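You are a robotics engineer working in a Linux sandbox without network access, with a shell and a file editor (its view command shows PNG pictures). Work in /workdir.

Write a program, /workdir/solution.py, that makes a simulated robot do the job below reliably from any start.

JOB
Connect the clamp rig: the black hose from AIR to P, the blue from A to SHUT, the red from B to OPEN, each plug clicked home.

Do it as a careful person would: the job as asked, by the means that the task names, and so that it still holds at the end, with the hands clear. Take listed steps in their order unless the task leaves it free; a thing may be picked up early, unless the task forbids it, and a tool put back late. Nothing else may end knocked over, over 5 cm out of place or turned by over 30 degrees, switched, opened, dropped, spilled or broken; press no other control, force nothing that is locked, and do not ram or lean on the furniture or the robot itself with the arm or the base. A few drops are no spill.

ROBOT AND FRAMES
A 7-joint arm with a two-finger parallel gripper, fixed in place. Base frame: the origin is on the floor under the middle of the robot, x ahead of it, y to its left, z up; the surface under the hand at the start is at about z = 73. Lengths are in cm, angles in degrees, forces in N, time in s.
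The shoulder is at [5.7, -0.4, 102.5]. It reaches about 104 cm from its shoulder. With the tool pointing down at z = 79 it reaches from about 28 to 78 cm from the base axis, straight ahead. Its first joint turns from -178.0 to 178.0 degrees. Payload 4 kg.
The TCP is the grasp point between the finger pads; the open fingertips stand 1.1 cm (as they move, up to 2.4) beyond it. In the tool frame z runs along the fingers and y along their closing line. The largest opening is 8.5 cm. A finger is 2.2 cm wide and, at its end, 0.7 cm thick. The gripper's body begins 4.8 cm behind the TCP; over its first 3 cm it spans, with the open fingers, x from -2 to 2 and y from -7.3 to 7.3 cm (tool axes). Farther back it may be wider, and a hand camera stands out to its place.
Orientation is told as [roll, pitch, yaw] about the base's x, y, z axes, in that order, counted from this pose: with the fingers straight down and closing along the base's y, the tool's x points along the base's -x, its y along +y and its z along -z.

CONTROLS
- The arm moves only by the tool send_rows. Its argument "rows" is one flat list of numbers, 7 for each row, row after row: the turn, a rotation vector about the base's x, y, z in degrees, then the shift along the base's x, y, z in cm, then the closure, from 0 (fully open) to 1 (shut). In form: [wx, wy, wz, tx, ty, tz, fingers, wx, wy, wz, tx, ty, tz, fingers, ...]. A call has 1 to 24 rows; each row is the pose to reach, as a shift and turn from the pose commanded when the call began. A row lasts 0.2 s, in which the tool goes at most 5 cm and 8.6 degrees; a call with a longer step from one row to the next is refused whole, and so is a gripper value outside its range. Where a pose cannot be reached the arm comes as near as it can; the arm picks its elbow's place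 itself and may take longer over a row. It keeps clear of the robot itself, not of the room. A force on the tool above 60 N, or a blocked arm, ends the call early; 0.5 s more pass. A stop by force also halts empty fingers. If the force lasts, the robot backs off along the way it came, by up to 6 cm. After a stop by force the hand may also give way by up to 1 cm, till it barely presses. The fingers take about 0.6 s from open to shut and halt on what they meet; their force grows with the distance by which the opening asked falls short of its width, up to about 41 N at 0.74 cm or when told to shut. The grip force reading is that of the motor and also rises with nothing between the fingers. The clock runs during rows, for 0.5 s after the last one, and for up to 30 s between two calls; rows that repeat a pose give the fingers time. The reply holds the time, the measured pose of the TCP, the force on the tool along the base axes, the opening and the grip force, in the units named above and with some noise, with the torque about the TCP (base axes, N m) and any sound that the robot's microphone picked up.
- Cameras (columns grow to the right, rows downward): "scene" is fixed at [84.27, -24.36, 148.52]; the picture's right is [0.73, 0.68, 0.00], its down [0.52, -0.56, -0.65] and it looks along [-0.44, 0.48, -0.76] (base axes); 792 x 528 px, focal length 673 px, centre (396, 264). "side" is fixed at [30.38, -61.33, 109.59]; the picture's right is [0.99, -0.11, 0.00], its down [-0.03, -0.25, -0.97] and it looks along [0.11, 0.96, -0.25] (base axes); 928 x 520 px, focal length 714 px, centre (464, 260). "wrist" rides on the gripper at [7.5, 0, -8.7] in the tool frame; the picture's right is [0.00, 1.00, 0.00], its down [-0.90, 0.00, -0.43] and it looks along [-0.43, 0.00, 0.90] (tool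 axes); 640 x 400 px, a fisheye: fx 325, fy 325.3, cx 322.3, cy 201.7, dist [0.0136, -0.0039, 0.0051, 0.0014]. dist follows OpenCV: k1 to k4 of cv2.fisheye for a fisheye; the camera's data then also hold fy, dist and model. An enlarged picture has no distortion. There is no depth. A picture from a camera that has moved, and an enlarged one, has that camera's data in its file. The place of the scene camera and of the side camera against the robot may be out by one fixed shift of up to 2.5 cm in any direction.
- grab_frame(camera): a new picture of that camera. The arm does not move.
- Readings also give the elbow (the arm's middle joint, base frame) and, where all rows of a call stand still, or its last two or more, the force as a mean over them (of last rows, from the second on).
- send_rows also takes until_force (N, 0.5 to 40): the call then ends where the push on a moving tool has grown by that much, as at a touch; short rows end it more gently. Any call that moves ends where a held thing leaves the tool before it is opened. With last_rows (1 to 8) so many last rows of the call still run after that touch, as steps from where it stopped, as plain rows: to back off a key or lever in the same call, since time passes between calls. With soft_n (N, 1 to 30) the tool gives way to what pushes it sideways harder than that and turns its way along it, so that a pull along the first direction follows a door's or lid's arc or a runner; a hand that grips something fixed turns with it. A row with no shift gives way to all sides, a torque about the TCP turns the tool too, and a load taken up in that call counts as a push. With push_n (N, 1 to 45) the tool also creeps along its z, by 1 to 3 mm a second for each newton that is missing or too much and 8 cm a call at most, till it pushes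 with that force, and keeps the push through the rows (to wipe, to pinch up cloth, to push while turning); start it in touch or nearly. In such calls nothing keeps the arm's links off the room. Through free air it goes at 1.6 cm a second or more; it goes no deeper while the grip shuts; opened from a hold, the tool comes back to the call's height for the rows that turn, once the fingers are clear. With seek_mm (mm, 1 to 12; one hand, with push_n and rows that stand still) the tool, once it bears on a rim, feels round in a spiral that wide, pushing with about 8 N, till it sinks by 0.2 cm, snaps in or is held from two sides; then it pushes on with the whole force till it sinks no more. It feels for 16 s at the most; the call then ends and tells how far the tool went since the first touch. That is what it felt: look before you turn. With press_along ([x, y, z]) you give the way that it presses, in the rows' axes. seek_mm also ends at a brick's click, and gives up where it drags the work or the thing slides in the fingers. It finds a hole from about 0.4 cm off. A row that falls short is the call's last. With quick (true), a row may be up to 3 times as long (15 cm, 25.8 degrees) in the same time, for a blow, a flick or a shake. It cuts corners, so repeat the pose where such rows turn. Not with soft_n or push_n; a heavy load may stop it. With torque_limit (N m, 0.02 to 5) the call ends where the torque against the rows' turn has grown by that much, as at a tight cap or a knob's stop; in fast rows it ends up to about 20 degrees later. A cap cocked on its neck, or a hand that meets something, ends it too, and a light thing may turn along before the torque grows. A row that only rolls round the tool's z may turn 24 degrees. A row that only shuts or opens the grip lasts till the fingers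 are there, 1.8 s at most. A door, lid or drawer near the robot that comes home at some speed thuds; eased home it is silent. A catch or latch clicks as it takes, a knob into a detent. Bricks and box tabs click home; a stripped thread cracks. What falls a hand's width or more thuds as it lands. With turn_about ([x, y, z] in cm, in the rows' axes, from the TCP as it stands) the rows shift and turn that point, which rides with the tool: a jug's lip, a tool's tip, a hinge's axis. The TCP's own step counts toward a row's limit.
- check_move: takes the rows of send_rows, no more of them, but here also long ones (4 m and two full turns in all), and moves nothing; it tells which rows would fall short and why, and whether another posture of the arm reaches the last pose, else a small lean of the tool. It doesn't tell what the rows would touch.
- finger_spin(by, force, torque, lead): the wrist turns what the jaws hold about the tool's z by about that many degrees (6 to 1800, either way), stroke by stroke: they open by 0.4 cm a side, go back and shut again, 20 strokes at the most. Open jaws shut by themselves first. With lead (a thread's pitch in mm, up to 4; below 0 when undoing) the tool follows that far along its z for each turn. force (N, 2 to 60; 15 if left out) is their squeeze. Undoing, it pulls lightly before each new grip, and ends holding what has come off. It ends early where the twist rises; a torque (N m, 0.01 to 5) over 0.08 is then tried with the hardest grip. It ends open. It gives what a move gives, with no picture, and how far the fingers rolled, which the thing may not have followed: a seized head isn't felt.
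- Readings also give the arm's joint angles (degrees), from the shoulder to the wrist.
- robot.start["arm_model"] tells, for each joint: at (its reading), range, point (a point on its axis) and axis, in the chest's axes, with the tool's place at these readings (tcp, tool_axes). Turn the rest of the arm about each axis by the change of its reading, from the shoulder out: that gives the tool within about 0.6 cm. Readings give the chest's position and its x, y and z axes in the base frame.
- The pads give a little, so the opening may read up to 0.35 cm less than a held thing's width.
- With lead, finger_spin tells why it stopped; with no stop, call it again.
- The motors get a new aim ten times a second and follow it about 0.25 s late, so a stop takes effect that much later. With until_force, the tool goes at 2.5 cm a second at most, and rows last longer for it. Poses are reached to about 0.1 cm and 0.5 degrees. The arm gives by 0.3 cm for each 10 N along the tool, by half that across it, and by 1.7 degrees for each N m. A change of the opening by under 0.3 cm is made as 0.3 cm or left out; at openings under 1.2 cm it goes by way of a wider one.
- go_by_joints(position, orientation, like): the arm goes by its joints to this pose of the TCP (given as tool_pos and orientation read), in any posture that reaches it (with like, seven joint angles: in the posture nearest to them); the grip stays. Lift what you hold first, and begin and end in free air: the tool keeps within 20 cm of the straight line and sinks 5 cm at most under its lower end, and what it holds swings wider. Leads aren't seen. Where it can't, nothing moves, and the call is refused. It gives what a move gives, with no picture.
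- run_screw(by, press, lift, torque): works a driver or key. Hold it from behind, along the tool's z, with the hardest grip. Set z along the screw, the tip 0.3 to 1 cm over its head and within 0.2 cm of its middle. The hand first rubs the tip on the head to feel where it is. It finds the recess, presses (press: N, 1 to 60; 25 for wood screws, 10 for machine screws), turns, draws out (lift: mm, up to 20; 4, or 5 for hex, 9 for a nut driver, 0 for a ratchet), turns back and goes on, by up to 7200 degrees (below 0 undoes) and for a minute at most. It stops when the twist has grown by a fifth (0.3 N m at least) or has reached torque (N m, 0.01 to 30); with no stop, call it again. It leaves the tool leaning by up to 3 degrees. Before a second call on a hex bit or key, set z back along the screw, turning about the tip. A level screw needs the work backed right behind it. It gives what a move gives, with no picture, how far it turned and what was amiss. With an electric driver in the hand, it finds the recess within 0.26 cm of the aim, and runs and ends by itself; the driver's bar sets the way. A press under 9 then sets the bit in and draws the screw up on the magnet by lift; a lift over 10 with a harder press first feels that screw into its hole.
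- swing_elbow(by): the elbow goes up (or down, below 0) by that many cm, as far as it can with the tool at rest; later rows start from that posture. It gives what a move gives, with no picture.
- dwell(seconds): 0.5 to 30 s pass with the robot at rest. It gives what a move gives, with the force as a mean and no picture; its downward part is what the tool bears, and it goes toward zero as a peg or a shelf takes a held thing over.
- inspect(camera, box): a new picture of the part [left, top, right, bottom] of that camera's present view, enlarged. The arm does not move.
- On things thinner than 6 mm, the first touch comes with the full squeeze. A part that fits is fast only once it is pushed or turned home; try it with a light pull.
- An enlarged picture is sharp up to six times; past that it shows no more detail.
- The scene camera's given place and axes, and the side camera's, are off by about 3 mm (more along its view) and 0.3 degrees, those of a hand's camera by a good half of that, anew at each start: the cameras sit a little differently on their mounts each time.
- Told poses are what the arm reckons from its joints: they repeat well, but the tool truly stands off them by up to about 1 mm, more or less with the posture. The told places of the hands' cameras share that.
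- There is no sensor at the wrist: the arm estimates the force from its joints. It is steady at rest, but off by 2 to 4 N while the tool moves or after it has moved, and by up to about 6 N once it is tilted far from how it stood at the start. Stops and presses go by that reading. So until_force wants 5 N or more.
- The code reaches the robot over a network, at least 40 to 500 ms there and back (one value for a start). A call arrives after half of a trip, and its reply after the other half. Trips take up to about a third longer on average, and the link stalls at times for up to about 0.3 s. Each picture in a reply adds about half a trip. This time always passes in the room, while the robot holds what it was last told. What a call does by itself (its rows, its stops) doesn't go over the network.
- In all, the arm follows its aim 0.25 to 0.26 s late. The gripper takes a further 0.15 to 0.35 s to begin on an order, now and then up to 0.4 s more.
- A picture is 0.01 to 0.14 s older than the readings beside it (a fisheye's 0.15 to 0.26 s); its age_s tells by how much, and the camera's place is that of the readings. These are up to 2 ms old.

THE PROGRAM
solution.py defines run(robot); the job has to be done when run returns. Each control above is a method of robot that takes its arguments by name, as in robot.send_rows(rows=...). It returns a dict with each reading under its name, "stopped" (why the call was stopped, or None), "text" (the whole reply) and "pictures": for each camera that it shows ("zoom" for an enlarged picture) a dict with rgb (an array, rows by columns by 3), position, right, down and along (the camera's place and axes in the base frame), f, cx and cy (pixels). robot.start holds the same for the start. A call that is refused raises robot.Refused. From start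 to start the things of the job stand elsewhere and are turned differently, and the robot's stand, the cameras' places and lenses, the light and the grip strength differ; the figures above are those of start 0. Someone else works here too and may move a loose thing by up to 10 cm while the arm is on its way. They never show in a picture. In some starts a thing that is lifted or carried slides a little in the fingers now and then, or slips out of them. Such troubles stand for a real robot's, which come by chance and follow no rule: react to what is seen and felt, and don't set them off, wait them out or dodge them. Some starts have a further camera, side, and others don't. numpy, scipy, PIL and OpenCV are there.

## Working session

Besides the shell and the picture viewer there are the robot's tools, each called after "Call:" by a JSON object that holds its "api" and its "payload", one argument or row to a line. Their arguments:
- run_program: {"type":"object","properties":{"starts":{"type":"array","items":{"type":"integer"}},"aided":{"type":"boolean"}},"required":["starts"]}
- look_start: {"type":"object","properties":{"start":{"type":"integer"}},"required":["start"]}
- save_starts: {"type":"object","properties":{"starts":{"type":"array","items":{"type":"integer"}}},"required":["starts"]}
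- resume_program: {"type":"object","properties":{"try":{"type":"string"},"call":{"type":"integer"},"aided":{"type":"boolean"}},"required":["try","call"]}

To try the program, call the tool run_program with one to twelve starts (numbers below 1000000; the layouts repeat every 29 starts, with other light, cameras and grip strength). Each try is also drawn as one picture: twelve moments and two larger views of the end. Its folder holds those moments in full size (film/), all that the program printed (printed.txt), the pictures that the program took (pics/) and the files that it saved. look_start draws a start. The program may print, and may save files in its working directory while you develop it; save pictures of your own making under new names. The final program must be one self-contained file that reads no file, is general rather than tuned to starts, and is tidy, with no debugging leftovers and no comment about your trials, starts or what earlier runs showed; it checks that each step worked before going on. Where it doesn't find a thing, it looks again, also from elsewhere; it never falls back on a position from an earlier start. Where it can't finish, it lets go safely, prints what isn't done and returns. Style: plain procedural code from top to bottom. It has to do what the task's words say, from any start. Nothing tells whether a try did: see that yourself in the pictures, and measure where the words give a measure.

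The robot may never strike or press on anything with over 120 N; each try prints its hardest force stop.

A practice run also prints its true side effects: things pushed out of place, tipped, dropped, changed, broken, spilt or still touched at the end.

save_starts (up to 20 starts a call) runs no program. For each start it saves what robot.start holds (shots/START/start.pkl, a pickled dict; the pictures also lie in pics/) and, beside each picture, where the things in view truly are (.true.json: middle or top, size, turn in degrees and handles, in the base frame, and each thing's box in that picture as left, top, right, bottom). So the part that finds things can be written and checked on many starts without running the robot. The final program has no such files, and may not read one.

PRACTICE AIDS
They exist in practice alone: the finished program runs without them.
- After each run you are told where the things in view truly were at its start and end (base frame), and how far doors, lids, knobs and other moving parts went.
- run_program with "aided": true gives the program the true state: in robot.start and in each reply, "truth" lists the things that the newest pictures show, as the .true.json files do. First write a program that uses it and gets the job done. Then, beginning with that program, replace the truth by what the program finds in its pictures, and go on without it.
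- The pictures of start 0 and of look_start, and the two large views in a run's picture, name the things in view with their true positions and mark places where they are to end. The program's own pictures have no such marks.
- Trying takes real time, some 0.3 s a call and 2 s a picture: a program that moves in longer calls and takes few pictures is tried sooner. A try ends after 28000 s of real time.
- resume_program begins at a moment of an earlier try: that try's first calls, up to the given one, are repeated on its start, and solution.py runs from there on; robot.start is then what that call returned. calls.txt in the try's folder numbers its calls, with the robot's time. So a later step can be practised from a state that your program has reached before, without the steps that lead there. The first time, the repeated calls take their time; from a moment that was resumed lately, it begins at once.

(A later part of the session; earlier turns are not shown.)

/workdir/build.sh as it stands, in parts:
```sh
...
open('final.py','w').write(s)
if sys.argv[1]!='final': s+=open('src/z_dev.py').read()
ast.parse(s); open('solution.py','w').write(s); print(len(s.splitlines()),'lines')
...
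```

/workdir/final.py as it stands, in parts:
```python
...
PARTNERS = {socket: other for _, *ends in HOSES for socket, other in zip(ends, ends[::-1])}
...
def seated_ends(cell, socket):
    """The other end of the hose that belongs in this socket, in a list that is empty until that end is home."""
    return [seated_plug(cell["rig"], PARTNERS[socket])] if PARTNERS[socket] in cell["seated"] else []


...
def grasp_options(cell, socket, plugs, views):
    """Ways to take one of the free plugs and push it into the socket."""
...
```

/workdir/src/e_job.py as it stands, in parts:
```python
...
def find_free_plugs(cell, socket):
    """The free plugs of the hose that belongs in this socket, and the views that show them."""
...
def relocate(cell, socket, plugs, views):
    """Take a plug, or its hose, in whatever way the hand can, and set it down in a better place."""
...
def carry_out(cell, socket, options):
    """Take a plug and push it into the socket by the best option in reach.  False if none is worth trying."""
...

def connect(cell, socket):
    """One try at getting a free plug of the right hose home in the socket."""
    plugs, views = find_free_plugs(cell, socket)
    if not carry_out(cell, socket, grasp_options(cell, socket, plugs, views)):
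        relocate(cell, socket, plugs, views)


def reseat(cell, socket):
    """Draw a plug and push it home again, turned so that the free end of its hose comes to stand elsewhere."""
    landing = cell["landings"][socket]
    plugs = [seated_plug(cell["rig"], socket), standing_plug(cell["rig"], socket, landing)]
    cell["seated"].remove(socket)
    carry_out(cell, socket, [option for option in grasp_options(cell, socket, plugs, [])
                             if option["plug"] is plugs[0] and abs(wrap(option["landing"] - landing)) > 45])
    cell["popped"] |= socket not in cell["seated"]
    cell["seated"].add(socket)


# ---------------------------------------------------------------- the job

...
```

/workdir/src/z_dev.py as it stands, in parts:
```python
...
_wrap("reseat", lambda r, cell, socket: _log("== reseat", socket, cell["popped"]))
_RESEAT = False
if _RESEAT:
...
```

```bash
cd /workdir; grep -v "^\[.*find black \[[012]\.\|wall\|JOINTS" runs/028_start212/log.txt | cut -c1-260 | head -50
```

```text
[11 p6 130s] fit_rig [ 47.83  -5.44  72.94 278.34] [([47.7, -5.3, 76.6], -82.0)]
[13 p7 135s] fit_rig [ 47.54  -5.27  72.95 278.38] [([47.7, -5.3, 76.6], -82.0)]
[15 p8 139s] fit_rig [ 47.82  -5.4   72.88 278.29] [([47.7, -5.3, 76.6], -82.0)]
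[17 p9 144s] fit_rig [ 47.89  -5.04  73.05 278.44] [([47.7, -5.3, 76.6], -82.0)]
[17 p9 144s] measure [ 47.74  -5.22  73.   278.34] [-0.13 -0.17 -0.06]
[24 p12 158s] check_rig (array([ 47.83,  -5.44,  72.91, 278.15]), 0.72) A 0.0 z-0.26 xy0.05 NO; A 0.0 z-0.29 xy0.24 NO; AIR 4.7 z-0.10 xy0.34; B 0.0 z-0.28 xy0.07 NO; B 0.0 z-0.28 xy0.25 NO; OPEN 0.0 z-0.36 xy0.01 NO; OPEN 0.0 z-0.43 xy0.22 NO; P 0.0 z-0.22 xy
[115 p51 294s] relocate
[115 p51 294s] == connect P False cpu 25
[122 p54 304s] check_rig (array([ 47.75,  -5.25,  72.99, 278.14]), 0.72) AIR 4.2 z-0.11 xy0.11;
[206 p90 428s] find black [3.03, 2.81, 2.32, 1.48, 1.22, 1.15]
[213 p93 440s] relocate
[213 p93 440s] == connect P False cpu 46
[220 p96 450s] check_rig (array([ 47.74,  -5.25,  72.97, 278.19]), 0.72) AIR 4.1 z-0.08 xy0.15;
[311 p135 585s] relocate
[311 p135 585s] == connect P False cpu 65
[318 p138 595s] check_rig (array([ 47.76,  -5.25,  72.99, 278.16]), 0.72) AIR 4.1 z-0.05 xy0.15;
[329 p139 622s] HEARD pop
[329 p139 622s] take True cost 2.7 [-0.47  0.    1.93] a33.0 s0.0 side[ 0.9 -0.3  0. ] L92 w284 spin-250 arc0 land-105 near [(4.4, 0.05)] width 1.4 42.7 q[-41  32 -22 114 -29  46 -56] | true [45.5, 4.5, 80.1] y152.0 t2
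[334 p140 635s]   held [-0.43  0.03  1.81] a30.9 s0.4 m7.3 [45.52  4.46 86.83] y111 t2 | true [45.5, 4.5, 86.8] y-98.0 t1
[338 p142 640s]   socket [45.46  4.45 79.06] [-0.04 -0.08  0.06] loc [-9.9  -0.85  6.06] m0.70
[339 p143 640s]   held [-0.45  0.03  1.85] a31.1 s0.5 m7.4 [45.44  4.5  82.35] y-145 t0 | true [45.4, 4.6, 82.3] y-98.0 t1
[345 p143 649s]   push True [-0.2, 1.1, 0.6] [(0.62, 7.1), (0.71, 9.8), (0.79, 13.6), (1.25, 11.5), (1.25, 6.1)] [1.0, 2.4, 6.1] q[ 6 52 -2 78  2 81  2]
[348 p143 654s] == reseat AIR False
[355 p146 664s] check_rig (array([ 47.74,  -5.27,  72.95, 278.12]), 0.72) AIR 4.8 z-0.07 xy0.12;
[362 p149 673s] find black [3.76, 1.31, 0.61, 0.6, 0.23, 0.22] 
      [40.94  9.55 75.11] y-54 t13 loc[-15.6  -4.6   2.4] | true [41.0, 9.6, 75.2] y-98.0 t12
[371 p150 694s] take True cost 5.0 [-0.45  0.    1.96] a39.0 s0.0 side[-0.8  0.6  0.2] L-148 w140 spin72 arc115 land132 near [(4.13, 0.1)] width 1.4 43.0 q[31 42 -3 96 19 66 12] | true [41.0, 9.6, 75.2] y-98.0 t12
[374 p151 701s]   held [-0.49  0.02  2.05] a43.1 s0.2 m8.0 [42.41 -3.44 86.65] y40 t4 | true [42.4, -3.3, 86.7] y-26.0 t4
[378 p153 706s]   socket [42.44 -3.39 79.06] [ 0.13 -0.05  0.06] loc [-2.58 -4.98  6.06] m0.59
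[379 p154 706s]   held [-0.48  0.02  2.04] a43.0 s0.1 m7.9 [42.3  -3.4  82.33] y78 t0 | true [42.2, -3.3, 82.3] y-27.0 t0
[385 p154 715s]   push True [-1.9, 1.0, 1.2] [(0.64, 8.5), (0.75, 12.9), (0.86, 18.4), (1.28, 15.7), (1.26, 3.6)] [-2.3, 2.4, 3.6] q[ 46  39  18 143 102  32  -4]
[388 p154 721s] == connect P True cpu 74
[395 p157 737s] check_rig (array([ 47.77,  -5.25,  72.94, 278.14]), 0.71) AIR 4.8 z-0.03 xy0.13; P 4.5 z0.01 xy0.12;
[409 p163 754s] find blue [4.95, 4.95, 4.95, 4.89, 4.89, 4.89] 
      [40.25 24.82 73.65] y91 t90 loc[-30.8  -2.8   0.7] | true [40.2, 24.9, 73.7] y93.0 t90 
      [40.33 20.54 73.9 ] y99 t98 loc[-26.6  -3.4   0.9] | true [40.3, 20.6, 73.9] y103.0 t98
[420 p164 793s] take True cost 3.6 [-0.39  0.    2.01] a45.0 s0.0 side[-0.   0.1  1. ] L-8 w21 spin81 arc0 land-82 near [(5.16, 0.05)] width 1.4 42.4 q[ 17  70 -12  55  -3 108 162] | true [40.3, 20.6, 73.9] y103.0 t98
[425 p165 817s]   held [-0.44  0.03  2.06] a45.3 s-0.8 m9.0 [42.98 -8.03 86.8 ] y-110 t1 | true [43.0, -8.0, 86.8] y150.0 t1
[429 p167 822s]   socket [43.01 -8.05 79.06] [0.01 0.04 0.06] loc [ 2.12 -5.09  6.06] m0.51
[430 p168 822s]   held [-0.44  0.03  2.06] a45.5 s-0.7 m8.8 [42.96 -8.1  82.35] y114 t0 | true [43.0, -8.1, 82.3] y150.0 t0
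[436 p168 831s]   push True [-0.5, 0.3, 2.0] [(0.63, 6.6), (0.75, 12.1), (0.85, 15.5), (1.26, 13.8), (1.26, 6.3)] [-0.4, 1.2, 6.3] q[-28  51  20  98 -45  79 -16]
[439 p168 836s] == connect A True cpu 81
[446 p171 848s] check_rig (array([ 47.79,  -5.25,  72.95, 278.22]), 0.7) A 4.8 z0.04 xy0.06; AIR 4.7 z0.02 xy0.15; P 4.6 z0.04 xy0.10;
[453 p174 858s] find blue [3.46, 1.46, 1.34, 1.11, 1.04, 0.95] 
      [36.95 -7.86 75.11] y-122 t9 loc[  1.  -11.1   2.4] | true [37.0, -7.8, 75.2] y130.0 t8
[462 p175 881s] take True cost 3.4 [-0.45  0.    1.96] a39.0 s0.0 side[ 0.9 -0.5  0. ] L152 w269 spin176 arc221 land-86 near [(5.08, 0.17)] width 1.4 43.3 q[-67  37 -13 126 -41  42 -14] | true [37.0, -7.8, 75.2] y130.0 t8
[466 p176 892s]   held [-0.54  0.03  2.06] a38.4 s1.1 m9.4 [52.27 -0.92 87.33] y-149 t2 | true [52.3, -0.8, 87.3] y-50.0 t2
[470 p178 898s]   socket [52.29 -0.74 79.64] [ 0.01 -0.08  0.04] loc [-3.77  5.15  6.64] m0.61
[471 p179 898s]   held [-0.52  0.03  2.04] a38.1 s1.0 m9.1 [52.23 -0.79 83.  ] y111 t0 | true [52.2, -0.7, 83.0] y-50.0 t0
[477 p179 906s]   push True [-1.4, 1.9, 1.6] [(0.59, 7.0), (0.7, 10.8), (0.81, 14.3), (1.25, 11.7), (1.24, 6.5)] [-1.3, 3.7, 6.5] q[ 13  54 -12  79  37  80  31]
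```

View /workdir/runs/028_start212/film.png

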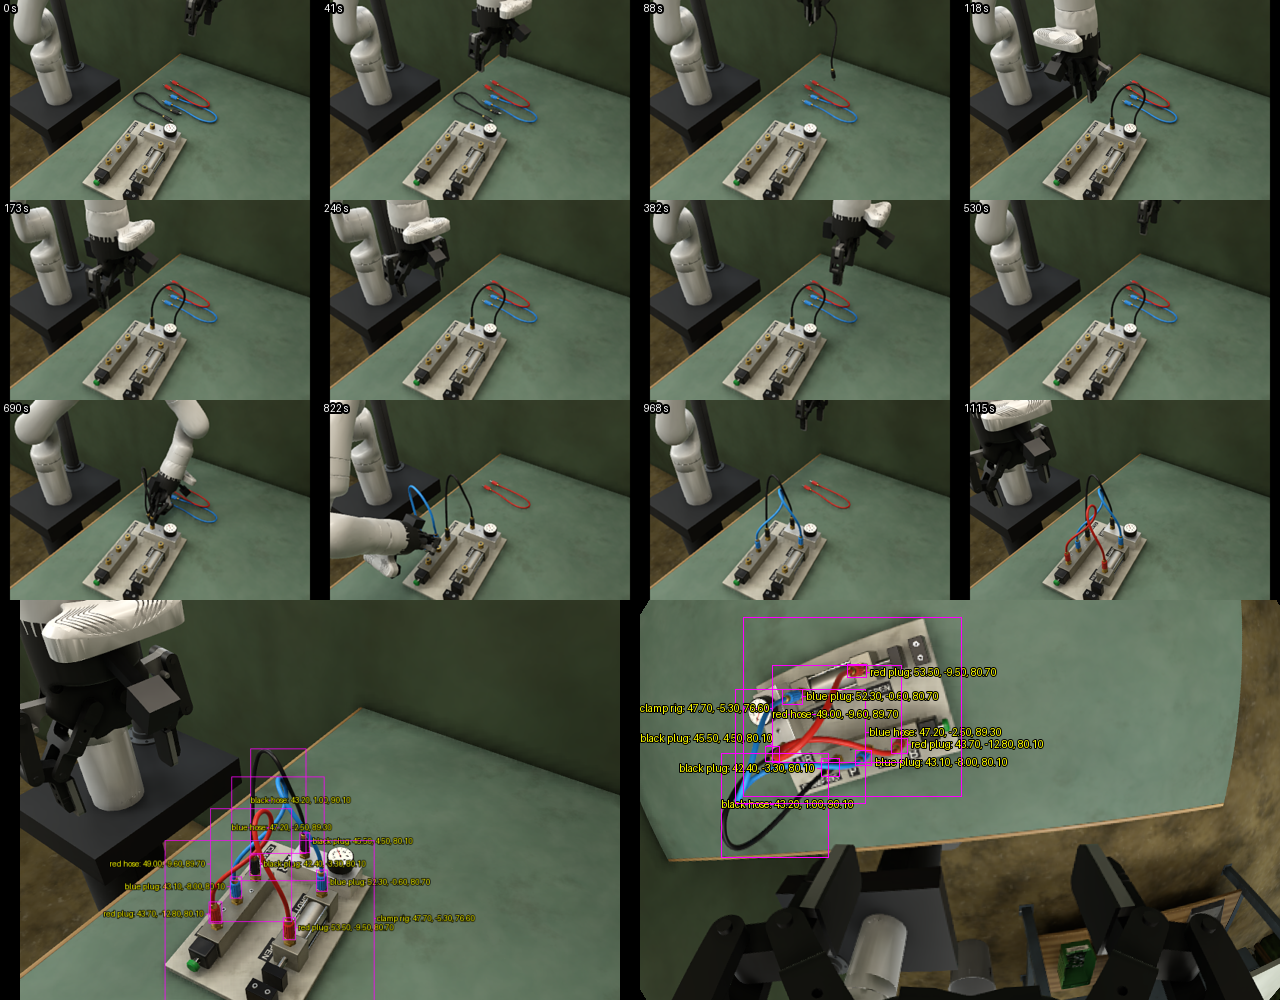

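```bash
cd /workdir; python3 - <<'E'
def sub(f,a,b):
    s=open(f).read(); assert s.count(a)==1,(f,a,s.count(a)); open(f,'w').write(s.replace(a,b))
s=open('src/e_job.py').read()
a=s.index('def connect('); b=s.index('def reseat('); c=s.index('# ---------------------------------------------------------------- the job')
new='''def connect(cell, socket):
    """One try at getting a free plug of the right hose home in the socket."""
    plugs, views = find_free_plugs(cell, socket)
    if not plugs and seated_ends(cell, socket):
        reseat(cell, PARTNERS[socket])
    elif not carry_out(cell, socket, grasp_options(cell, socket, plugs, views)):
        relocate(cell, socket, plugs, views)


'''
open('src/e_job.py','w').write(s[:a]+s[b:c]+new+s[c:])
sub('src/z_dev.py','_RESEAT = False','_RESEAT = True')
E
./build.sh; sed -n '/^def carry_out/,$p' src/e_job.py
```

```text
1420 lines
def carry_out(cell, socket, options):
    """Take a plug and push it into the socket by the best option in reach.  False if none is worth trying."""
    while options:
        option = min(options, key=lambda option: wary_cost(cell, option))
        if wary_cost(cell, option) > TOO_COSTLY:
            break
        cell["failed"].append(option)
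        if get_ready(cell, socket, option):
            if (take(cell, COLOURS[socket], option) and deliver(cell, socket, option)
                    and seat(cell, socket, option["hold"], option["lean"])):
                cell["seated"].add(socket)
                cell["landings"][socket] = option["landing"]
                cell["failed"].clear()
                let_go(cell)
            else:
                put_down(cell, socket, option)
            return True
    cell["failed"] = [option for option in cell["failed"] if np.isnan(option["lean"])]
    return False


def reseat(cell, socket):
    """Draw a plug and push it home again, turned so that the free end of its hose comes to stand elsewhere."""
    landing = cell["landings"][socket]
    plugs = [seated_plug(cell["rig"], socket), standing_plug(cell["rig"], socket, landing)]
    cell["seated"].remove(socket)
    carry_out(cell, socket, [option for option in grasp_options(cell, socket, plugs, [])
                             if option["plug"] is plugs[0] and abs(wrap(option["landing"] - landing)) > 45])
    cell["popped"] |= socket not in cell["seated"]
    cell["seated"].add(socket)


def connect(cell, socket):
    """One try at getting a free plug of the right hose home in the socket."""
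    plugs, views = find_free_plugs(cell, socket)
    if not plugs and seated_ends(cell, socket):
        reseat(cell, PARTNERS[socket])
    elif not carry_out(cell, socket, grasp_options(cell, socket, plugs, views)):
        relocate(cell, socket, plugs, views)


# ---------------------------------------------------------------- the job

def run(robot):
    cell = new_cell(robot)
    tries = dict.fromkeys(COLOURS, 0)
    try:
        while check_rig(cell):
            left = [socket for socket in COLOURS if socket not in cell["seated"]]
            if not left or tries[left[0]] == MOST_TRIES:
                break
            socket = left[0]
            tries[socket] += 1
            if tries[socket] % 4 == 0 and seated_ends(cell, socket):
                reseat(cell, PARTNERS[socket])
            else:
                connect(cell, socket)
    except robot.Refused as refusal:
        print(f"The robot refused a call: {refusal}")
        let_go(cell)
    shift(cell, 8 * UP)
    missing = [f"{colour} plug in {socket}" for socket, colour in COLOURS.items() if socket not in cell["seated"]]
    print("Not done: " + ", ".join(missing) if missing else "All six plugs are clicked home.")
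```

Call:
{"api": "run_program", "payload": {
  "starts": [224,225,226,227,228,229,230,231],
  "aided": true
}}

```text
start 224: the program ran to its end; ended at 1750 s after 944 calls; force stops 0; side effects: none; picture: runs/029_start224/film.png
truly, at the start (base frame, cm): black hose middle [33.0, 27.8, 73.5]; black plug middle [39.3, 36.5, 73.9], turned -35.0 degrees; black plug middle [42.2, 33.2, 73.7], turned -48.0 degrees; blue hose middle [40.8, 45.1, 73.5]; blue plug middle [35.2, 35.9, 73.9], turned 149.0 degrees; blue plug middle [32.1, 38.9, 73.7], turned 137.0 degrees; red hose middle [33.8, 52.2, 73.5]; red plug middle [30.5, 42.0, 73.9], turned 163.0 degrees; red plug middle [26.9, 44.2, 73.7], turned 151.0 degrees; clamp rig middle [61.6, 22.3, 76.6], turned -58.0 degrees
truly, at the end (base frame, cm): black hose middle [56.9, 23.9, 88.6]; black plug middle [55.7, 29.7, 80.1], turned 65.0 degrees; black plug middle [55.4, 21.4, 80.1], turned 128.0 degrees; blue hose middle [58.6, 18.9, 83.2]; blue plug middle [57.6, 17.2, 80.1], turned 172.0 degrees; blue plug middle [63.8, 27.2, 80.7], turned -87.0 degrees; red hose middle [65.4, 9.4, 78.1]; red plug middle [58.4, 6.6, 75.1], turned -82.0 degrees; red plug middle [59.9, 12.9, 80.1], turned 180.0 degrees; clamp rig middle [61.1, 21.3, 76.6], turned -62.0 degrees
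Not done: red plug in OPEN

start 225: the program ran to its end; ended at 1206 s after 600 calls; force stops 0; side effects: none; picture: runs/029_start225/film.png
truly, at the start (base frame, cm): black hose middle [40.4, 29.8, 73.5]; black plug middle [51.0, 28.7, 73.7], turned -116.0 degrees; black plug middle [49.8, 24.9, 73.8], turned -90.0 degrees; blue hose middle [51.0, 31.7, 74.0]; blue plug middle [41.4, 25.3, 74.2], turned 120.0 degrees; blue plug middle [40.1, 34.8, 73.7], turned 90.0 degrees; red hose middle [52.5, 39.0, 73.5]; red plug middle [42.0, 37.8, 73.9], turned 97.0 degrees; red plug middle [42.2, 41.9, 73.7], turned 87.0 degrees; clamp rig middle [47.4, 5.3, 76.6], turned -101.0 degrees
truly, at the end (base frame, cm): black hose middle [47.0, 11.1, 90.2]; black plug middle [43.0, 8.9, 80.1], turned -41.0 degrees; black plug middle [48.5, 15.2, 80.1], turned -141.0 degrees; blue hose middle [47.1, 7.2, 90.1]; blue plug middle [42.1, 4.2, 80.1], turned -140.0 degrees; blue plug middle [53.2, 8.2, 80.7], turned -79.0 degrees; red hose middle [46.5, -0.3, 89.7]; red plug middle [41.2, -0.5, 80.1], turned 71.0 degrees; red plug middle [51.6, -0.6, 80.7], turned 126.0 degrees; clamp rig middle [47.4, 5.3, 76.6], turned -101.0 degrees
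All six plugs are clicked home.

start 226: the program ran to its end; ended at 766 s after 404 calls; force stops 0; side effects: none; picture: runs/029_start226/film.png
truly, at the start (base frame, cm): black hose middle [36.3, 8.4, 73.5]; black plug middle [46.1, 12.7, 73.9], turned -65.0 degrees; black plug middle [46.9, 8.5, 73.7], turned -78.0 degrees; blue hose middle [55.6, 19.3, 74.1]; blue plug middle [45.4, 15.6, 73.9], turned 113.0 degrees; blue plug middle [45.3, 20.1, 73.8], turned 104.0 degrees; red hose middle [50.2, 23.1, 73.7]; red plug middle [39.6, 24.0, 73.8], turned 81.0 degrees; red plug middle [40.7, 28.0, 73.7], turned 74.0 degrees; clamp rig middle [55.1, -13.7, 76.6], turned -74.0 degrees
truly, at the end (base frame, cm): black hose middle [50.0, -8.1, 90.1]; black plug middle [49.6, -12.5, 80.1], turned -20.0 degrees; black plug middle [51.6, -4.4, 80.1], turned -105.0 degrees; blue hose middle [53.7, -10.1, 88.7]; blue plug middle [51.0, -17.1, 80.1], turned 141.0 degrees; blue plug middle [59.0, -8.4, 80.7], turned -71.0 degrees; red hose middle [57.0, -17.3, 89.9]; red plug middle [52.3, -21.7, 80.1], turned 143.0 degrees; red plug middle [61.5, -17.0, 80.7], turned -38.0 degrees; clamp rig middle [55.1, -13.7, 76.6], turned -74.0 degrees
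All six plugs are clicked home.

start 227: the program ran to its end; ended at 904 s after 534 calls; force stops 0; side effects: none; picture: runs/029_start227/film.png
truly, at the start (base frame, cm): black hose middle [45.6, 32.7, 73.9]; black plug middle [56.1, 34.1, 73.9], turned -82.0 degrees; black plug middle [55.9, 30.1, 73.7], turned -93.0 degrees; blue hose middle [55.7, 37.8, 73.9]; blue plug middle [45.2, 36.2, 73.8], turned 99.0 degrees; blue plug middle [45.2, 40.2, 73.7], turned 90.0 degrees; red hose middle [56.5, 42.8, 73.6]; red plug middle [45.9, 44.4, 73.7], turned 68.0 degrees; red plug middle [47.3, 48.2, 73.7], turned 69.0 degrees
truly, at the end (base frame, cm): black hose middle [48.8, 5.8, 90.0]; black plug middle [50.0, 10.5, 80.1], turned 75.0 degrees; black plug middle [47.3, 2.6, 80.1], turned 121.0 degrees; blue hose middle [51.4, 2.9, 88.5]; blue plug middle [48.4, -2.1, 80.1], turned 81.0 degrees; blue plug middle [57.0, 5.8, 80.7], turned -81.0 degrees; red hose middle [53.8, -4.4, 89.9]; red plug middle [49.3, -6.8, 80.1], turned 132.0 degrees; red plug middle [58.9, -2.9, 80.7], turned 180.0 degrees; clamp rig middle [52.8, 0.9, 76.6], turned -78.0 degrees
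All six plugs are clicked home.

start 228: the program ran to its end; ended at 794 s after 407 calls; force stops 0; side effects: none; picture: runs/029_start228/film.png
truly, at the start (base frame, cm): black hose middle [43.0, 13.9, 73.5]; black plug middle [51.9, 19.8, 73.9], turned -56.0 degrees; black plug middle [53.5, 15.9, 73.7], turned -67.0 degrees; blue hose middle [55.7, 23.2, 73.5]; blue plug middle [45.3, 20.5, 73.9], turned 105.0 degrees; blue plug middle [45.2, 24.9, 73.7], turned 92.0 degrees; red hose middle [51.0, 29.8, 73.5]; red plug middle [40.4, 27.8, 73.9], turned 102.0 degrees; red plug middle [40.6, 32.1, 73.7], turned 90.0 degrees; clamp rig middle [56.5, -9.6, 76.6], turned -82.0 degrees
truly, at the end (base frame, cm): black hose middle [51.9, -3.4, 90.1]; black plug middle [51.2, -7.7, 80.1], turned -11.0 degrees; black plug middle [54.3, 0.1, 80.1], turned -104.0 degrees; blue hose middle [56.1, -6.7, 89.5]; blue plug middle [51.9, -12.4, 80.1], turned 164.0 degrees; blue plug middle [61.1, -5.0, 80.7], turned -18.0 degrees; red hose middle [57.9, -13.4, 89.7]; red plug middle [52.6, -17.2, 80.1], turned 159.0 degrees; red plug middle [62.4, -13.9, 80.7], turned -28.0 degrees; clamp rig middle [56.5, -9.6, 76.6], turned -82.0 degrees
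All six plugs are clicked home.

start 229: the program ran to its end; ended at 824 s after 400 calls; force stops 0; side effects: none; picture: runs/029_start229/film.png
truly, at the start (base frame, cm): black hose middle [32.3, 22.1, 73.6]; black plug middle [42.5, 25.2, 73.9], turned -75.0 degrees; black plug middle [42.8, 21.2, 73.7], turned -83.0 degrees; blue hose middle [45.7, 28.7, 73.6]; blue plug middle [35.3, 25.8, 73.9], turned 105.0 degrees; blue plug middle [35.2, 30.1, 73.7], turned 95.0 degrees; red hose middle [45.8, 35.1, 73.6]; red plug middle [35.1, 33.5, 73.9], turned 98.0 degrees; red plug middle [35.5, 37.7, 73.7], turned 88.0 degrees
truly, at the end (base frame, cm): black hose middle [42.8, -1.9, 90.0]; black plug middle [40.1, -5.7, 80.1], turned -58.0 degrees; black plug middle [45.5, 0.8, 80.1], turned -137.0 degrees; blue hose middle [44.5, -7.0, 88.9]; blue plug middle [39.4, -10.4, 80.1], turned 60.0 degrees; blue plug middle [50.4, -6.1, 80.7], turned -120.0 degrees; red hose middle [44.0, -14.4, 89.6]; red plug middle [38.6, -15.2, 80.1], turned 57.0 degrees; red plug middle [48.9, -15.0, 80.7], turned 110.0 degrees; clamp rig middle [44.6, -9.2, 76.6], turned -100.0 degrees
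All six plugs are clicked home.

start 230: the program ran to its end; ended at 843 s after 404 calls; force stops 0; side effects: none; picture: runs/029_start230/film.png
truly, at the start (base frame, cm): black hose middle [46.6, 16.5, 73.6]; black plug middle [57.2, 18.5, 73.9], turned -79.0 degrees; black plug middle [56.8, 14.1, 73.7], turned -91.0 degrees; blue hose middle [55.7, 23.6, 73.6]; blue plug middle [45.3, 20.8, 73.9], turned 104.0 degrees; blue plug middle [45.2, 25.0, 73.7], turned 94.0 degrees; red hose middle [56.6, 30.7, 73.6]; red plug middle [46.1, 28.0, 73.9], turned 105.0 degrees; red plug middle [46.1, 32.3, 73.8], turned 93.0 degrees; clamp rig middle [57.4, -6.8, 76.6], turned -97.0 degrees
truly, at the end (base frame, cm): black hose middle [54.5, -0.2, 89.7]; black plug middle [57.9, 3.2, 80.1], turned 17.0 degrees; black plug middle [52.8, -3.4, 80.1], turned 77.0 degrees; blue hose middle [57.5, -4.3, 88.8]; blue plug middle [52.2, -8.2, 80.1], turned 61.0 degrees; blue plug middle [63.1, -3.5, 80.7], turned -92.0 degrees; red hose middle [57.3, -12.0, 89.6]; red plug middle [51.6, -12.9, 80.1], turned 57.0 degrees; red plug middle [61.9, -12.4, 80.7], turned 97.0 degrees; clamp rig middle [57.4, -6.8, 76.6], turned -97.0 degrees
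All six plugs are clicked home.

start 231: the program ran to its end; ended at 935 s after 473 calls; force stops 0; side effects: none; picture: runs/029_start231/film.png
truly, at the start (base frame, cm): black hose middle [19.3, -24.8, 73.5]; black plug middle [23.7, -34.5, 73.9], turned -154.0 degrees; black plug middle [19.4, -35.4, 73.7], turned -167.0 degrees; blue hose middle [33.0, -40.8, 73.5]; blue plug middle [30.6, -30.3, 73.9], turned 14.0 degrees; blue plug middle [34.8, -30.3, 73.7], turned 2.0 degrees; red hose middle [42.9, -40.7, 73.5]; red plug middle [38.6, -30.9, 73.9], turned 25.0 degrees; red plug middle [42.9, -30.0, 73.7], turned 12.0 degrees; clamp rig middle [0.5, -44.0, 76.6], turned -171.0 degrees
truly, at the end (base frame, cm): black hose middle [5.5, -40.8, 90.3]; black plug middle [10.2, -41.6, 80.1], turned 49.0 degrees; black plug middle [2.4, -38.6, 80.1], turned 84.0 degrees; blue hose middle [3.4, -43.6, 89.4]; blue plug middle [-2.4, -39.4, 80.1], turned 69.0 degrees; blue plug middle [5.3, -48.5, 80.7], turned -129.0 degrees; red hose middle [-3.6, -45.4, 89.9]; red plug middle [-7.1, -40.2, 80.1], turned 77.0 degrees; red plug middle [-3.6, -49.9, 80.7], turned -124.0 degrees; clamp rig middle [0.5, -44.0, 76.6], turned -171.0 degrees
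All six plugs are clicked home.
```

```bash
cd /workdir; sed -i 's/^_RESEAT = True/_RESEAT = False/' src/z_dev.py; cat lg.sh; grep -v "held\|socket \[\|fit_rig\|wall" runs/029_start224/log.txt | cut -c1-250 | head -150
```

```text
#!/bin/bash
# lg.sh RUNPATTERN : only the unusual lines
for d in /workdir/runs/$1; do echo "## $(basename $d) $(tail -1 $d/log.txt | cut -c1-200)"; grep -E "STOP|REFUSED|HEARD|take False|push False|connect .* False|relocate|put_down| NO;|wall None|line_up None|CHECK" $d/log.txt | cut -c1-${2:-200}; done
[14 p7 28s] measure [ 61.6   22.51  73.   302.28] [-0.18  0.03  0.12]
[14 p7 28s] check_rig (array([ 61.77,  22.64,  73.08, 302.24]), 0.7)
[28 p13 48s] find black [3.85, 3.85, 3.8, 3.8, 3.5, 2.72] 
      [42.23 33.27 73.66] y-48 t90 loc[-19.4 -10.9   0.7] | true [42.2, 33.2, 73.7] y-48.0 t90 
      [39.37 36.53 73.85] y-40 t98 loc[-23.7 -11.5   0.8] | true [39.3, 36.5, 73.9] y-35.0 t98
[39 p14 83s] take True cost 4.9 [-0.53  0.    2.16] a63.0 s0.0 side[ 0.  -0.1  1. ] L-42 w178 spin210 arc0 land-115 near [(3.87, 0.05)] width 1.36 42.9 q[ 42  32  -5 132   0 -19   5] | true [39.3, 36.5, 73.9] y-35.0 t98
[56 p18 114s]   push True [-3.4, -0.8, 0.5] [(0.57, 4.1), (0.65, 7.5), (0.74, 11.0), (0.83, 15.1), (1.23, 13.1), (1.22, 8.2)] [-4.5, -0.5, 8.2] q[-19  62 -33 105 -73  32 -28]
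[59 p18 120s] == connect AIR True cpu 9
[66 p21 135s] check_rig (array([ 61.66,  22.52,  72.96, 301.98]), 0.68) AIR 4.9 z0.04 xy0.12;
[67 p21 147s] JOINTS None [35.9, 26.4, 21.5, 61.4, -9.4, 93.5, -166.9] [  24.   20.    0.   80.    0.   80. -174.]
[77 p22 165s] HEARD pop
[77 p22 165s] take True cost 3.5 [-0.47  0.    1.93] a33.0 s0.0 side[ 0.9 -0.4  0. ] L-92 w290 spin-70 arc0 land-167 near [(4.53, 0.03)] width 1.4 42.7 q[  9  44  -1  84 -39  58 -67] | true [55.6, 30.4, 80.1] y137.0 t0
[79 p22 171s] JOINTS None [35.7, 26.6, 21.3, 61.2, -9.4, 93.7, -167.0] [  24.   20.    0.   80.    0.   80. -174.]
[94 p26 190s]   push True [-0.1, 1.1, -0.3] [(0.43, 7.5), (0.65, 9.8), (0.76, 14.0), (0.85, 17.4), (1.27, 13.7), (1.27, 7.6)] [-2.6, -0.2, 7.6] q[  23   39  -13  115  -54  -11 -125]
[97 p26 196s] == reseat AIR False
[104 p29 211s] check_rig (array([ 61.68,  22.5 ,  72.94, 302.02]), 0.68) AIR 4.7 z0.02 xy0.12;
[111 p32 219s] find black [2.89, 2.89, 1.22, 0.85, 0.44, 0.33]
[119 p35 229s] JOINTS None [25.5, 43.5, 22.9, 50.1, -15.7, 88.8, 30.0] [17. 20.  0. 80.  0. 80. 21.]
[125 p38 236s] find black [2.39, 1.98, 1.15, 1.04, 0.99, 0.93]
[132 p41 245s] find black [3.59, 3.59, 3.59, 1.16, 0.59, 0.58] 
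      [50.27 34.36 75.25] y-135 t11 loc[-16.1  -3.3   2.5] | true [50.2, 34.3, 75.2] y72.0 t11
[141 p42 271s] take True cost 1.6 [-0.45  0.    1.96] a39.0 s0.0 side[ 0.5 -0.9  0.1] L-2 w333 spin56 arc128 land98 near [(4.32, 0.06)] width 1.36 43.1 q[  12   38  -26  129  -12  -22 -130] | true [50.2, 34.3, 75.2] y72.0 t11
[156 p46 292s]   push True [0.3, -2.2, 1.0] [(0.61, 5.4), (0.7, 9.5), (0.77, 12.7), (0.88, 16.8), (1.28, 16.6), (1.28, 8.5)] [-2.2, -3.2, 8.5] q[ -5  63 -13  65 -29  77 -50]
[159 p46 298s] == connect P True cpu 22
[166 p49 310s] check_rig (array([ 61.66,  22.53,  72.94, 302.01]), 0.67) AIR 4.9 z0.06 xy0.12; P 4.5 z0.07 xy0.09;
[167 p49 312s] JOINTS None [42.4, 46.2, 20.6, 44.5, -14.6, 91.2, -6.0] [ 35.  20.   0.  80.   0.  80. -13.]
[180 p55 326s] find blue [5.04, 5.04, 5.04, 4.99, 4.99, 4.99] 
      [32.21 39.04 73.71] y137 t89 loc[-29.7 -15.8   0.7] | true [32.1, 39.0, 73.7] y137.0 t90 
      [35.31 36.   73.93] y145 t99 loc[-25.5 -14.8   0.9] | true [35.3, 35.9, 73.9] y149.0 t98
[191 p56 354s] take True cost 4.6 [-0.53  0.    2.16] a63.0 s0.0 side[-0.1  0.2  1. ] L-22 w356 spin45 arc0 land-95 near [(5.0, 0.04)] width 1.36 43.2 q[  59   64   18   53  -11  101 -169] | true [35.3, 35.9, 73.9] y149.0 t98
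[208 p60 381s]   push True [-0.3, -0.7, 0.3] [(0.58, 6.6), (0.65, 9.5), (0.74, 13.4), (0.82, 17.3), (1.24, 15.2), (1.23, 7.4)] [-5.3, -2.8, 7.4] q[ -7  66   7  74 -62  86 -35]
[211 p60 387s] == connect A True cpu 29
[218 p63 399s] check_rig (array([ 61.71,  22.51,  72.87, 302.06]), 0.66) A 4.7 z0.03 xy0.09; AIR 4.8 z0.04 xy0.14; P 4.5 z0.05 xy0.10;
[227 p64 420s] STOP stopped in row 7: the force on the tool changed by as much as was asked; the commanded pos [58.16, 15.16, 81.77] [-2.5, -5.0, 4.0] [-32.3, 61.1, -32.4, 96.8, -46.4, 41.8, -46.9]
[227 p64 420s] take False cost 6.5 [-0.24  0.    2.03] a57.0 s0.0 side[ 0.7 -0.7  0. ] L-12 w297 spin30 arc0 land-47 near [(4.19, 0.08)] width 2.72 0.1 q[-32  61 -32  97 -46  42 -47] | true [58.5, 17.9, 80.1] y158.0 t1
[230 p64 426s] put_down
[230 p64 426s] == reseat A True
[237 p67 439s] check_rig (array([ 61.68,  22.53,  72.86, 302.06]), 0.66) A 4.5 z0.08 xy0.11; AIR 4.8 z0.02 xy0.11; P 4.4 z0.03 xy0.08;
[238 p67 441s] JOINTS None [49.1, 42.5, 21.1, 51.7, -14.1, 87.7, -14.0] [ 41.  20.   0.  80.   0.  80. -22.]
[244 p70 448s] find blue [3.11, 1.91, 1.75, 1.59, 1.52, 1.4]
[258 p76 466s] find blue [3.76, 3.41, 2.4, 2.29, 2.22, 1.26] 
      [54.04 14.03 74.87] y107 t36 loc[  3.2 -10.8   2.1] | true [54.0, 14.0, 74.9] y23.0 t35
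[267 p77 491s] take True cost 6.9 [-0.47  0.    1.93] a33.0 s0.0 side[ 0.3 -0.8  0.5] L168 w335 spin250 arc200 land41 near [(4.68, 0.62)] width 0.48 42.8 q[   3   46   -4   82  -12   62 -138] | true [54.5, 14.1, 74.5] y22.0 t54
[273 p77 506s] put_down
[273 p77 506s] == connect SHUT False cpu 42
[280 p80 522s] check_rig (array([ 61.67,  22.52,  72.85, 301.93]), 0.64) A 4.5 z0.12 xy0.03; AIR 4.8 z0.02 xy0.11; P 4.3 z0.01 xy0.08;
[281 p80 524s] JOINTS None [49.0, 42.5, 20.9, 51.7, -13.9, 87.7, -14.1] [ 41.  20.   0.  80.   0.  80. -22.]
[287 p83 531s] find blue [4.99, 4.99, 4.99, 3.29, 2.53, 2.48] 
      [66.27 11.33 75.65] y-119 t55 loc[11.8 -2.1  2.8] | true [66.2, 11.2, 75.6] y15.0 t54
[288 p83 536s] JOINTS None [29.6, 39.8, 20.5, 56.8, -12.8, 85.3, -3.9] [ 20.  20.   0.  80.   0.  80. -12.]
[295 p84 549s] take True cost 12.9 [1.04 0.   4.62] a35.0 s0.0 side[-0.   0.9  0.5] Lnan w0 spin0 arc0 land58 near [(5.18, 0.05)] width 0.48 43.5 q[ 50  62  35  63   8  70 -25] | true [66.2, 11.2, 75.6] y15.0 t54
[301 p84 565s] put_down
[301 p84 565s] relocate
[301 p84 565s] == connect SHUT False cpu 48
[308 p87 574s] check_rig (array([ 61.67,  22.53,  72.88, 302.06]), 0.66) A 4.4 z0.16 xy0.08; AIR 4.8 z0.04 xy0.11; P 4.2 z0.08 xy0.03;
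[319 p88 599s] HEARD pop
[319 p88 599s] take True cost 6.5 [-0.24  0.    2.03] a57.0 s0.0 side[ 0.7 -0.7  0. ] L-12 w297 spin30 arc0 land-47 near [(4.18, 0.13)] width 1.4 43.1 q[-37  57 -31  97 -44  47 -48] | true [58.4, 17.9, 80.1] y141.0 t2
[335 p92 624s]   push True [-0.1, -1.9, 1.3] [(0.55, 6.8), (0.66, 10.6), (0.71, 14.1), (1.18, 10.0), (1.17, 7.1)] [-3.9, -1.6, 7.1] q[ -8  69   1  62 -50  89 -42]
[338 p92 630s] == reseat A False
[345 p95 642s] check_rig (array([ 61.71,  22.53,  72.96, 302.17]), 0.65) A 4.1 z0.08 xy0.06; AIR 4.9 z0.06 xy0.13; P 3.8 z0.09 xy0.13;
[346 p95 644s] JOINTS None [48.9, 42.3, 20.3, 52.0, -13.5, 87.3, -14.0] [ 41.  20.   0.  80.   0.  80. -22.]
[352 p98 651s] find blue [5.22, 5.22, 5.22, 5.21, 5.21, 3.44] 
      [63.75 18.17 75.55] y-41 t59 loc[ 4.9 -0.7  2.7] | true [63.7, 18.1, 75.5] y-31.0 t58
[353 p98 655s] JOINTS None [23.1, 39.8, 20.7, 57.0, -13.1, 85.2, 32.7] [14. 20.  0. 80.  0. 80. 19.]
[361 p99 669s] take True cost 9.8 [-0.24  0.    2.03] a57.0 s0.0 side[0.2 0.6 0.8] L-12 w161 spin-106 arc62 land86 near [(5.06, 0.04)] width 1.4 42.3 q[ 12  59  12  52 -25  80  40] | true [63.7, 18.1, 75.5] y-31.0 t58
[376 p103 692s]   push True [-1.5, -2.0, 0.3] [(0.51, 4.5), (0.62, 7.7), (0.69, 10.4), (0.76, 13.4), (1.2, 12.1), (1.19, 8.1)] [-2.2, -3.7, 8.1] q[  7  74  15  47 -65  93 -52]
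[379 p103 698s] == connect SHUT True cpu 58
[386 p106 711s] check_rig (array([ 61.65,  22.53,  72.77, 301.81]), 0.59) A 3.5 z0.11 xy0.18; AIR 4.7 z0.03 xy0.13; P 3.9 z0.07 xy0.11; SHUT 4.6 z0.03 xy0.03;
[387 p106 713s] JOINTS None [42.3, 46.4, 20.9, 44.2, -15.1, 91.6, -6.1] [ 35.  20.   0.  80.   0.  80. -13.]
[400 p112 727s] find red [4.74, 4.74, 4.74, 4.74, 4.72, 4.72] 
      [26.88 44.28 73.66] y151 t90 loc[-37.1 -17.5   0.7] | true [26.9, 44.2, 73.7] y151.0 t90 
      [30.54 42.13 73.84] y158 t98 loc[-33.3 -15.6   0.8] | true [30.5, 42.0, 73.9] y163.0 t98
[411 p113 755s] take True cost 6.0 [-0.53  0.    2.16] a63.0 s0.0 side[-0.1  0.1  1. ] L-22 w352 spin32 arc0 land-95 near [(4.76, 0.07)] width 1.36 42.7 q[  65   65    9   48   -3  102 -171] | true [30.5, 42.0, 73.9] y163.0 t98
[427 p117 782s]   push True [-1.0, -2.8, 0.0] [(0.53, 5.8), (0.6, 9.2), (0.74, 13.5), (1.19, 10.8), (1.18, 5.4)] [-1.9, -1.3, 5.4] q[-10  70   9  64 -61  92 -38]
[430 p117 789s] == connect B True cpu 66
[437 p120 800s] check_rig (array([ 61.64,  22.54,  72.71, 302.05]), 0.58) A 3.4 z0.11 xy0.15; AIR 4.8 z-0.00 xy0.11; B 3.9 z0.01 xy0.03; P 3.8 z0.05 xy0.09; SHUT 4.6 z0.02 xy0.03;
[446 p121 822s] STOP stopped in row 7: the force on the tool changed by as much as was asked; the commanded pos [60.14, 11.16, 81.45] [-3.8, -5.9, 2.4] [-45.0, 69.0, -43.7, 100.0, -46.1, 32.2, -44.1]
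[446 p121 822s] take False cost 7.1 [-0.29  0.    1.94] a63.0 s0.0 side[ 0.6 -0.8  0. ] L-22 w303 spin30 arc0 land-47 near [(4.7, 0.03)] width 2.64 2.3 q[-45  69 -44 100 -46  32 -44] | true [61.0, 13.8, 80.1] y157.0 t1
[450 p121 829s] put_down
[450 p121 829s] == reseat B True
[457 p124 843s] check_rig (array([ 61.76,  22.56,  72.85, 302.29]), 0.59) A 3.6 z0.06 xy0.08; AIR 4.7 z-0.00 xy0.12; B 3.8 z0.07 xy0.08; P 3.9 z0.00 xy0.11; SHUT 4.6 z0.03 xy0.05;
[458 p124 845s] JOINTS None [43.3, 44.7, 21.2, 47.6, -14.7, 89.7, -13.6] [ 35.  20.   0.  80.   0.  80. -21.]
[464 p127 852s] find red [3.56, 2.51, 2.46, 2.18, 1.42, 1.29] 
      [54.65  8.28 74.56] y118 t52 loc[  8.3 -13.3   1.7] | true [54.6, 8.2, 74.5] y45.0 t51
[473 p128 877s] take True cost 4.5 [-0.3   0.    2.05] a51.0 s0.0 side[-0.  -0.6  0.8] L-22 w341 spin72 arc180 land-112 near [(4.64, 0.01)] width 1.36 42.0 q[  13   39    5   93   -4   49 -158] | true [54.6, 8.2, 74.5] y45.0 t51
[488 p132 898s]   push True [-0.1, -0.8, -1.4] [(0.46, 5.5), (0.66, 7.7), (0.73, 10.2), (0.84, 13.4), (1.26, 12.8), (1.25, 6.3)] [-2.8, -0.7, 6.3] q[-14  75 -32  46 -20  75 -71]
[491 p132 904s] HEARD pop, thud
[491 p132 904s] == connect OPEN True cpu 74
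[504 p138 931s] measure [ 61.09  21.55  73.   298.19] [-0.25 -0.04  0.15]
[511 p141 944s] check_rig (array([ 61.31,  21.57,  72.87, 298.34]), 0.6) A 3.9 z0.09 xy0.10; AIR 4.8 z0.01 xy0.19; B 0.0 z-0.09 xy0.29 NO; B 0.0 z-0.72 xy0.53 NO; OPEN 4.4 z0.21 xy0.13 NO; OPEN 4.5 z0.59 xy0.13 NO; P 4.4 z0.07 xy0.14; SHUT 4.5 z0.21 
[519 p144 954s] JOINTS None [-1.4, 47.2, 20.3, 42.4, -14.8, 92.4, 24.6] [-8. 20.  0. 80.  0. 80. 18.]
[525 p147 960s] find red [4.75, 4.75, 4.67, 4.64, 3.7, 3.06] 
      [73.84 11.57 74.02] y-33 t68 loc[14.9  6.3  1.1] | true [73.8, 11.5, 74.0] y-22.0 t69 
      [67.99 19.37 80.88] y-50 t4 loc[5.2 5.  8.1] | true [68.0, 19.3, 80.9] y118.0 t2
[526 p147 968s] JOINTS None [26.2, 39.7, 22.4, 57.3, -14.4, 85.1, -7.0] [ 16.  20.   0.  80.   0.  80. -16.]
[533 p148 981s] HEARD pop
[533 p148 981s] take True cost 6.4 [-0.7   0.    1.84] a10.0 s0.0 side[0.5 0.9 0.1] Lnan w0 spin0 arc0 land62 near [(4.33, 0.02)] width 1.4 42.8 q[ 18  66  17  25 -20  97 -10] | true [68.0, 19.3, 80.9] y118.0 t2
[534 p148 983s] STOP out of reach [69.62, 19.05, 95.17] [1.0, 0.2, 1.8] [14.8, 70.3, 18.0, 2.2, -22.7, 113.8, -15.3]
[541 p148 998s] put_down
[541 p148 998s] relocate
[541 p148 998s] == connect B False cpu 83
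[548 p151 1007s] check_rig (array([ 61.21,  21.61,  72.85, 298.17]), 0.6) A 3.7 z0.08 xy0.11; AIR 4.8 z0.01 xy0.11; P 4.2 z0.05 xy0.10; SHUT 4.5 z0.14 xy0.05;
[549 p151 1009s] JOINTS None [42.3, 44.6, 20.4, 47.6, -14.2, 89.7, -6.2] [ 35.  20.   0.  80.   0.  80. -13.]
[556 p154 1016s] JOINTS None [7.1, 39.7, 22.5, 57.3, -14.2, 85.3, 22.8] [-3. 20.  0. 80.  0. 80. 14.]
[562 p157 1022s] find red [4.66, 4.66, 4.66, 4.65, 4.64, 4.64] 
      [60.92  0.69 73.8 ] y-11 t95 loc[ 18.5 -10.2   0.8] | true [60.9, 0.6, 73.7] y-9.0 t90
[573 p158 1053s] take True cost 2.4 [-0.78  0.    2.03] a39.0 s0.0 side[ 0.1 -0.1  1. ] L-18 w100 spin201 arc0 land-90 near [(4.67, 0.11)] width 1.4 42.7 q[-37  62 -16  81 -44  66 134] | true [60.9, 0.6, 73.7] y-9.0 t90
[590 p162 1083s]   push True [-0.7, -0.3, 1.3] [(0.41, 6.8), (0.63, 9.4), (0.74, 12.5), (0.84, 17.0), (1.25, 15.0), (1.24, 8.4)] [-2.8, -0.8, 8.4] q[ -5  56   4  75 -41  70 -51]
[593 p162 1089s] == connect B True cpu 90
[600 p165 1101s] check_rig (array([ 61.3 ,  21.66,  72.96, 298.49]), 0.58) A 3.6 z0.09 xy0.08; AIR 4.8 z-0.01 xy0.14; B 3.5 z0.07 xy0.07; P 4.2 z0.08 xy0.07; SHUT 4.4 z0.08 xy0.09;
[601 p165 1104s] JOINTS None [43.3, 42.6, 20.4, 51.3, -13.9, 88.0, -14.1] [ 35.  20.   0.  80.   0.  80. -22.]
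[607 p168 1110s] find red [2.3, 2.27, 1.38, 1.27, 1.25, 0.81]
[615 p171 1120s] JOINTS None [45.8, 38.8, 20.7, 58.6, -12.9, 84.4, -14.5] [ 36.  20.   0.  80.   0.  80. -23.]
[621 p174 1126s] find red [2.25, 2.24, 1.5, 1.45, 1.33, 1.26]
[628 p177 1136s] find red [5.46, 5.46, 5.46, 5.45, 3.2, 2.53] 
      [61.71 22.45 84.52] y116 t111 loc[-0.5  1.2 11.4] | true [61.7, 22.4, 84.5] y54.0 t112
[628 p177 1136s] relocate
[628 p177 1136s] == connect OPEN False cpu 97
[635 p180 1145s] check_rig (array([ 61.27,  21.66,  72.89, 298.53]), 0.58) A 3.7 z0.04 xy0.08; AIR 4.8 z-0.06 xy0.12; B 3.6 z0.07 xy0.07; P 4.2 z-0.04 xy0.07; SHUT 4.5 z0.11 xy0.09;
[646 p181 1171s] HEARD pop
[646 p181 1171s] take True cost 7.3 [-0.29  0.    1.94] a63.0 s0.0 side[ 0.8 -0.6  0. ] L-8 w292 spin30 arc0 land-42 near [(4.66, 0.22)] width 1.36 43.3 q[-40  62 -27  89 -44  59 -44] | true [60.0, 12.9, 80.1] y-88.0 t1
[651 p182 1182s]   line_up 285.0 from 290.0
[663 p185 1198s]   push True [0.7, -1.5, -0.5] [(0.54, 5.6), (0.64, 9.3), (0.73, 13.4), (0.81, 16.1), (1.15, 14.4), (1.14, 8.1)] [-3.7, -4.2, 8.1] q[-17  78  -4  54 -53  97 -41]
[666 p185 1204s] == reseat B False
[674 p188 1218s] JOINTS None [55.0, 41.6, 25.1, 54.4, -16.3, 87.0, -13.5] [ 44.  20.   0.  80.   0.  80. -23.]
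[680 p191 1225s] check_rig (array([ 61.2 ,  21.61,  72.73, 298.24]), 0.56) A 3.5 z0.01 xy0.12; AIR 4.6 z-0.06 xy0.10; B 3.4 z0.27 xy0.06; P 2.5 z-0.07 xy0.09; SHUT 3.9 z0.50 xy0.15 NO; SHUT 4.3 z0.03 xy0.10;
[687 p194 1233s] find red [4.07, 4.06, 2.77, 2.52, 2.07, 2.05] 
      [60.08 17.71 83.59] y-160 t6 loc[ 2.9 -2.7 10.8] | true [60.1, 17.6, 83.6] y-59.0 t5
[688 p194 1238s] JOINTS None [18.9, 40.0, 22.6, 56.8, -14.3, 85.6, -60.3] [  9.  20.   0.  80.   0.  80. -77.]
[695 p195 1250s] take False cost 6.7 [-0.3   0.    2.05] a51.0 s0.0 side[1.  0.  0.1] L-18 w257 spin-20 arc-49 land-34 near [(3.81, 0.12)] width 0.0 35.4 q[  0  64   5  52 -41  94 -48] | true [60.1, 17.6, 83.6] y-59.0 t5
[698 p195 1256s] put_down
[698 p195 1256s] == connect OPEN False cpu 106
[705 p198 1267s] check_rig (array([ 61.19,  21.58,  72.83, 298.04]), 0.59) A 3.7 z0.08 xy0.13; AIR 4.8 z-0.01 xy0.14; B 3.5 z-0.01 xy0.06; P 4.0 z0.04 xy0.10; SHUT 4.2 z0.12 xy0.14;
[706 p198 1270s] JOINTS None [43.6, 42.5, 21.0, 51.7, -14.3, 87.8, -13.6] [ 35.  20.   0.  80.   0.  80. -22.]
[712 p201 1276s] find red [4.48, 4.48, 4.48, 4.48, 2.94, 2.7] 
      [61.07 17.45 75.46] y171 t62 loc[ 3.4 -1.8  2.6] | true [61.1, 17.3, 75.5] y-125.0 t60
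[713 p201 1286s] JOINTS None [27.1, 39.9, 22.4, 57.0, -14.1, 85.3, -100.3] [  17.   20.    0.   80.    0.   80. -109.]
[720 p202 1299s] take True cost 19.4 [3.42 0.   2.72] a80.0 s0.0 side[0.6 0.  0.8] Lnan w0 spin0 arc0 land62 near [(4.56, 0.09)] width 0.52 42.9 q[ 11  63  11  44 -30  91 -92] | true [61.1, 17.3, 75.5] y-125.0 t60
[726 p202 1316s] put_down
[726 p202 1316s] relocate
[726 p202 1316s] == connect OPEN False cpu 112
[733 p205 1329s] check_rig (array([ 61.17,  21.59,  72.77, 298.11]), 0.63) A 2.8 z0.02 xy0.12; AIR 4.6 z0.01 xy0.11; B 3.5 z-0.04 xy0.13; P 3.6 z-0.03 xy0.11; SHUT 4.1 z0.12 xy0.14;
[734 p205 1331s] JOINTS None [43.6, 42.6, 21.0, 51.4, -14.2, 88.0, -13.9] [ 35.  20.   0.  80.   0.  80. -22.]
[740 p208 1337s] find red [3.64, 3.64, 2.06, 2.02, 2.01, 1.51] 
      [56.42  7.72 73.7 ] y-137 t86 loc[  9.7 -10.7   0.7] | true [56.5, 7.6, 73.8] y-135.0 t86
[748 p209 1358s] take True cost 6.2 [3.42 0.85 2.72] a80.0 s0.0 side[ 0.2 -0.3  0.9] Lnan w0 spin0 arc0 land62 near [(5.24, 0.11)] width 0.52 43.0 q[  1  31  -8 120 -15  10 -42] | true [56.5, 7.6, 73.8] y-135.0 t86
[754 p209 1374s] put_down
[754 p209 1374s] relocate
[754 p209 1374s] == connect OPEN False cpu 118
[761 p212 1386s] check_rig (array([ 61.17,  21.6 ,  72.8 , 298.11]), 0.63) A 3.0 z0.04 xy0.12; AIR 4.8 z-0.01 xy0.12; B 3.6 z0.02 xy0.10; P 3.8 z0.02 xy0.13; SHUT 4.4 z0.12 xy0.14;
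```

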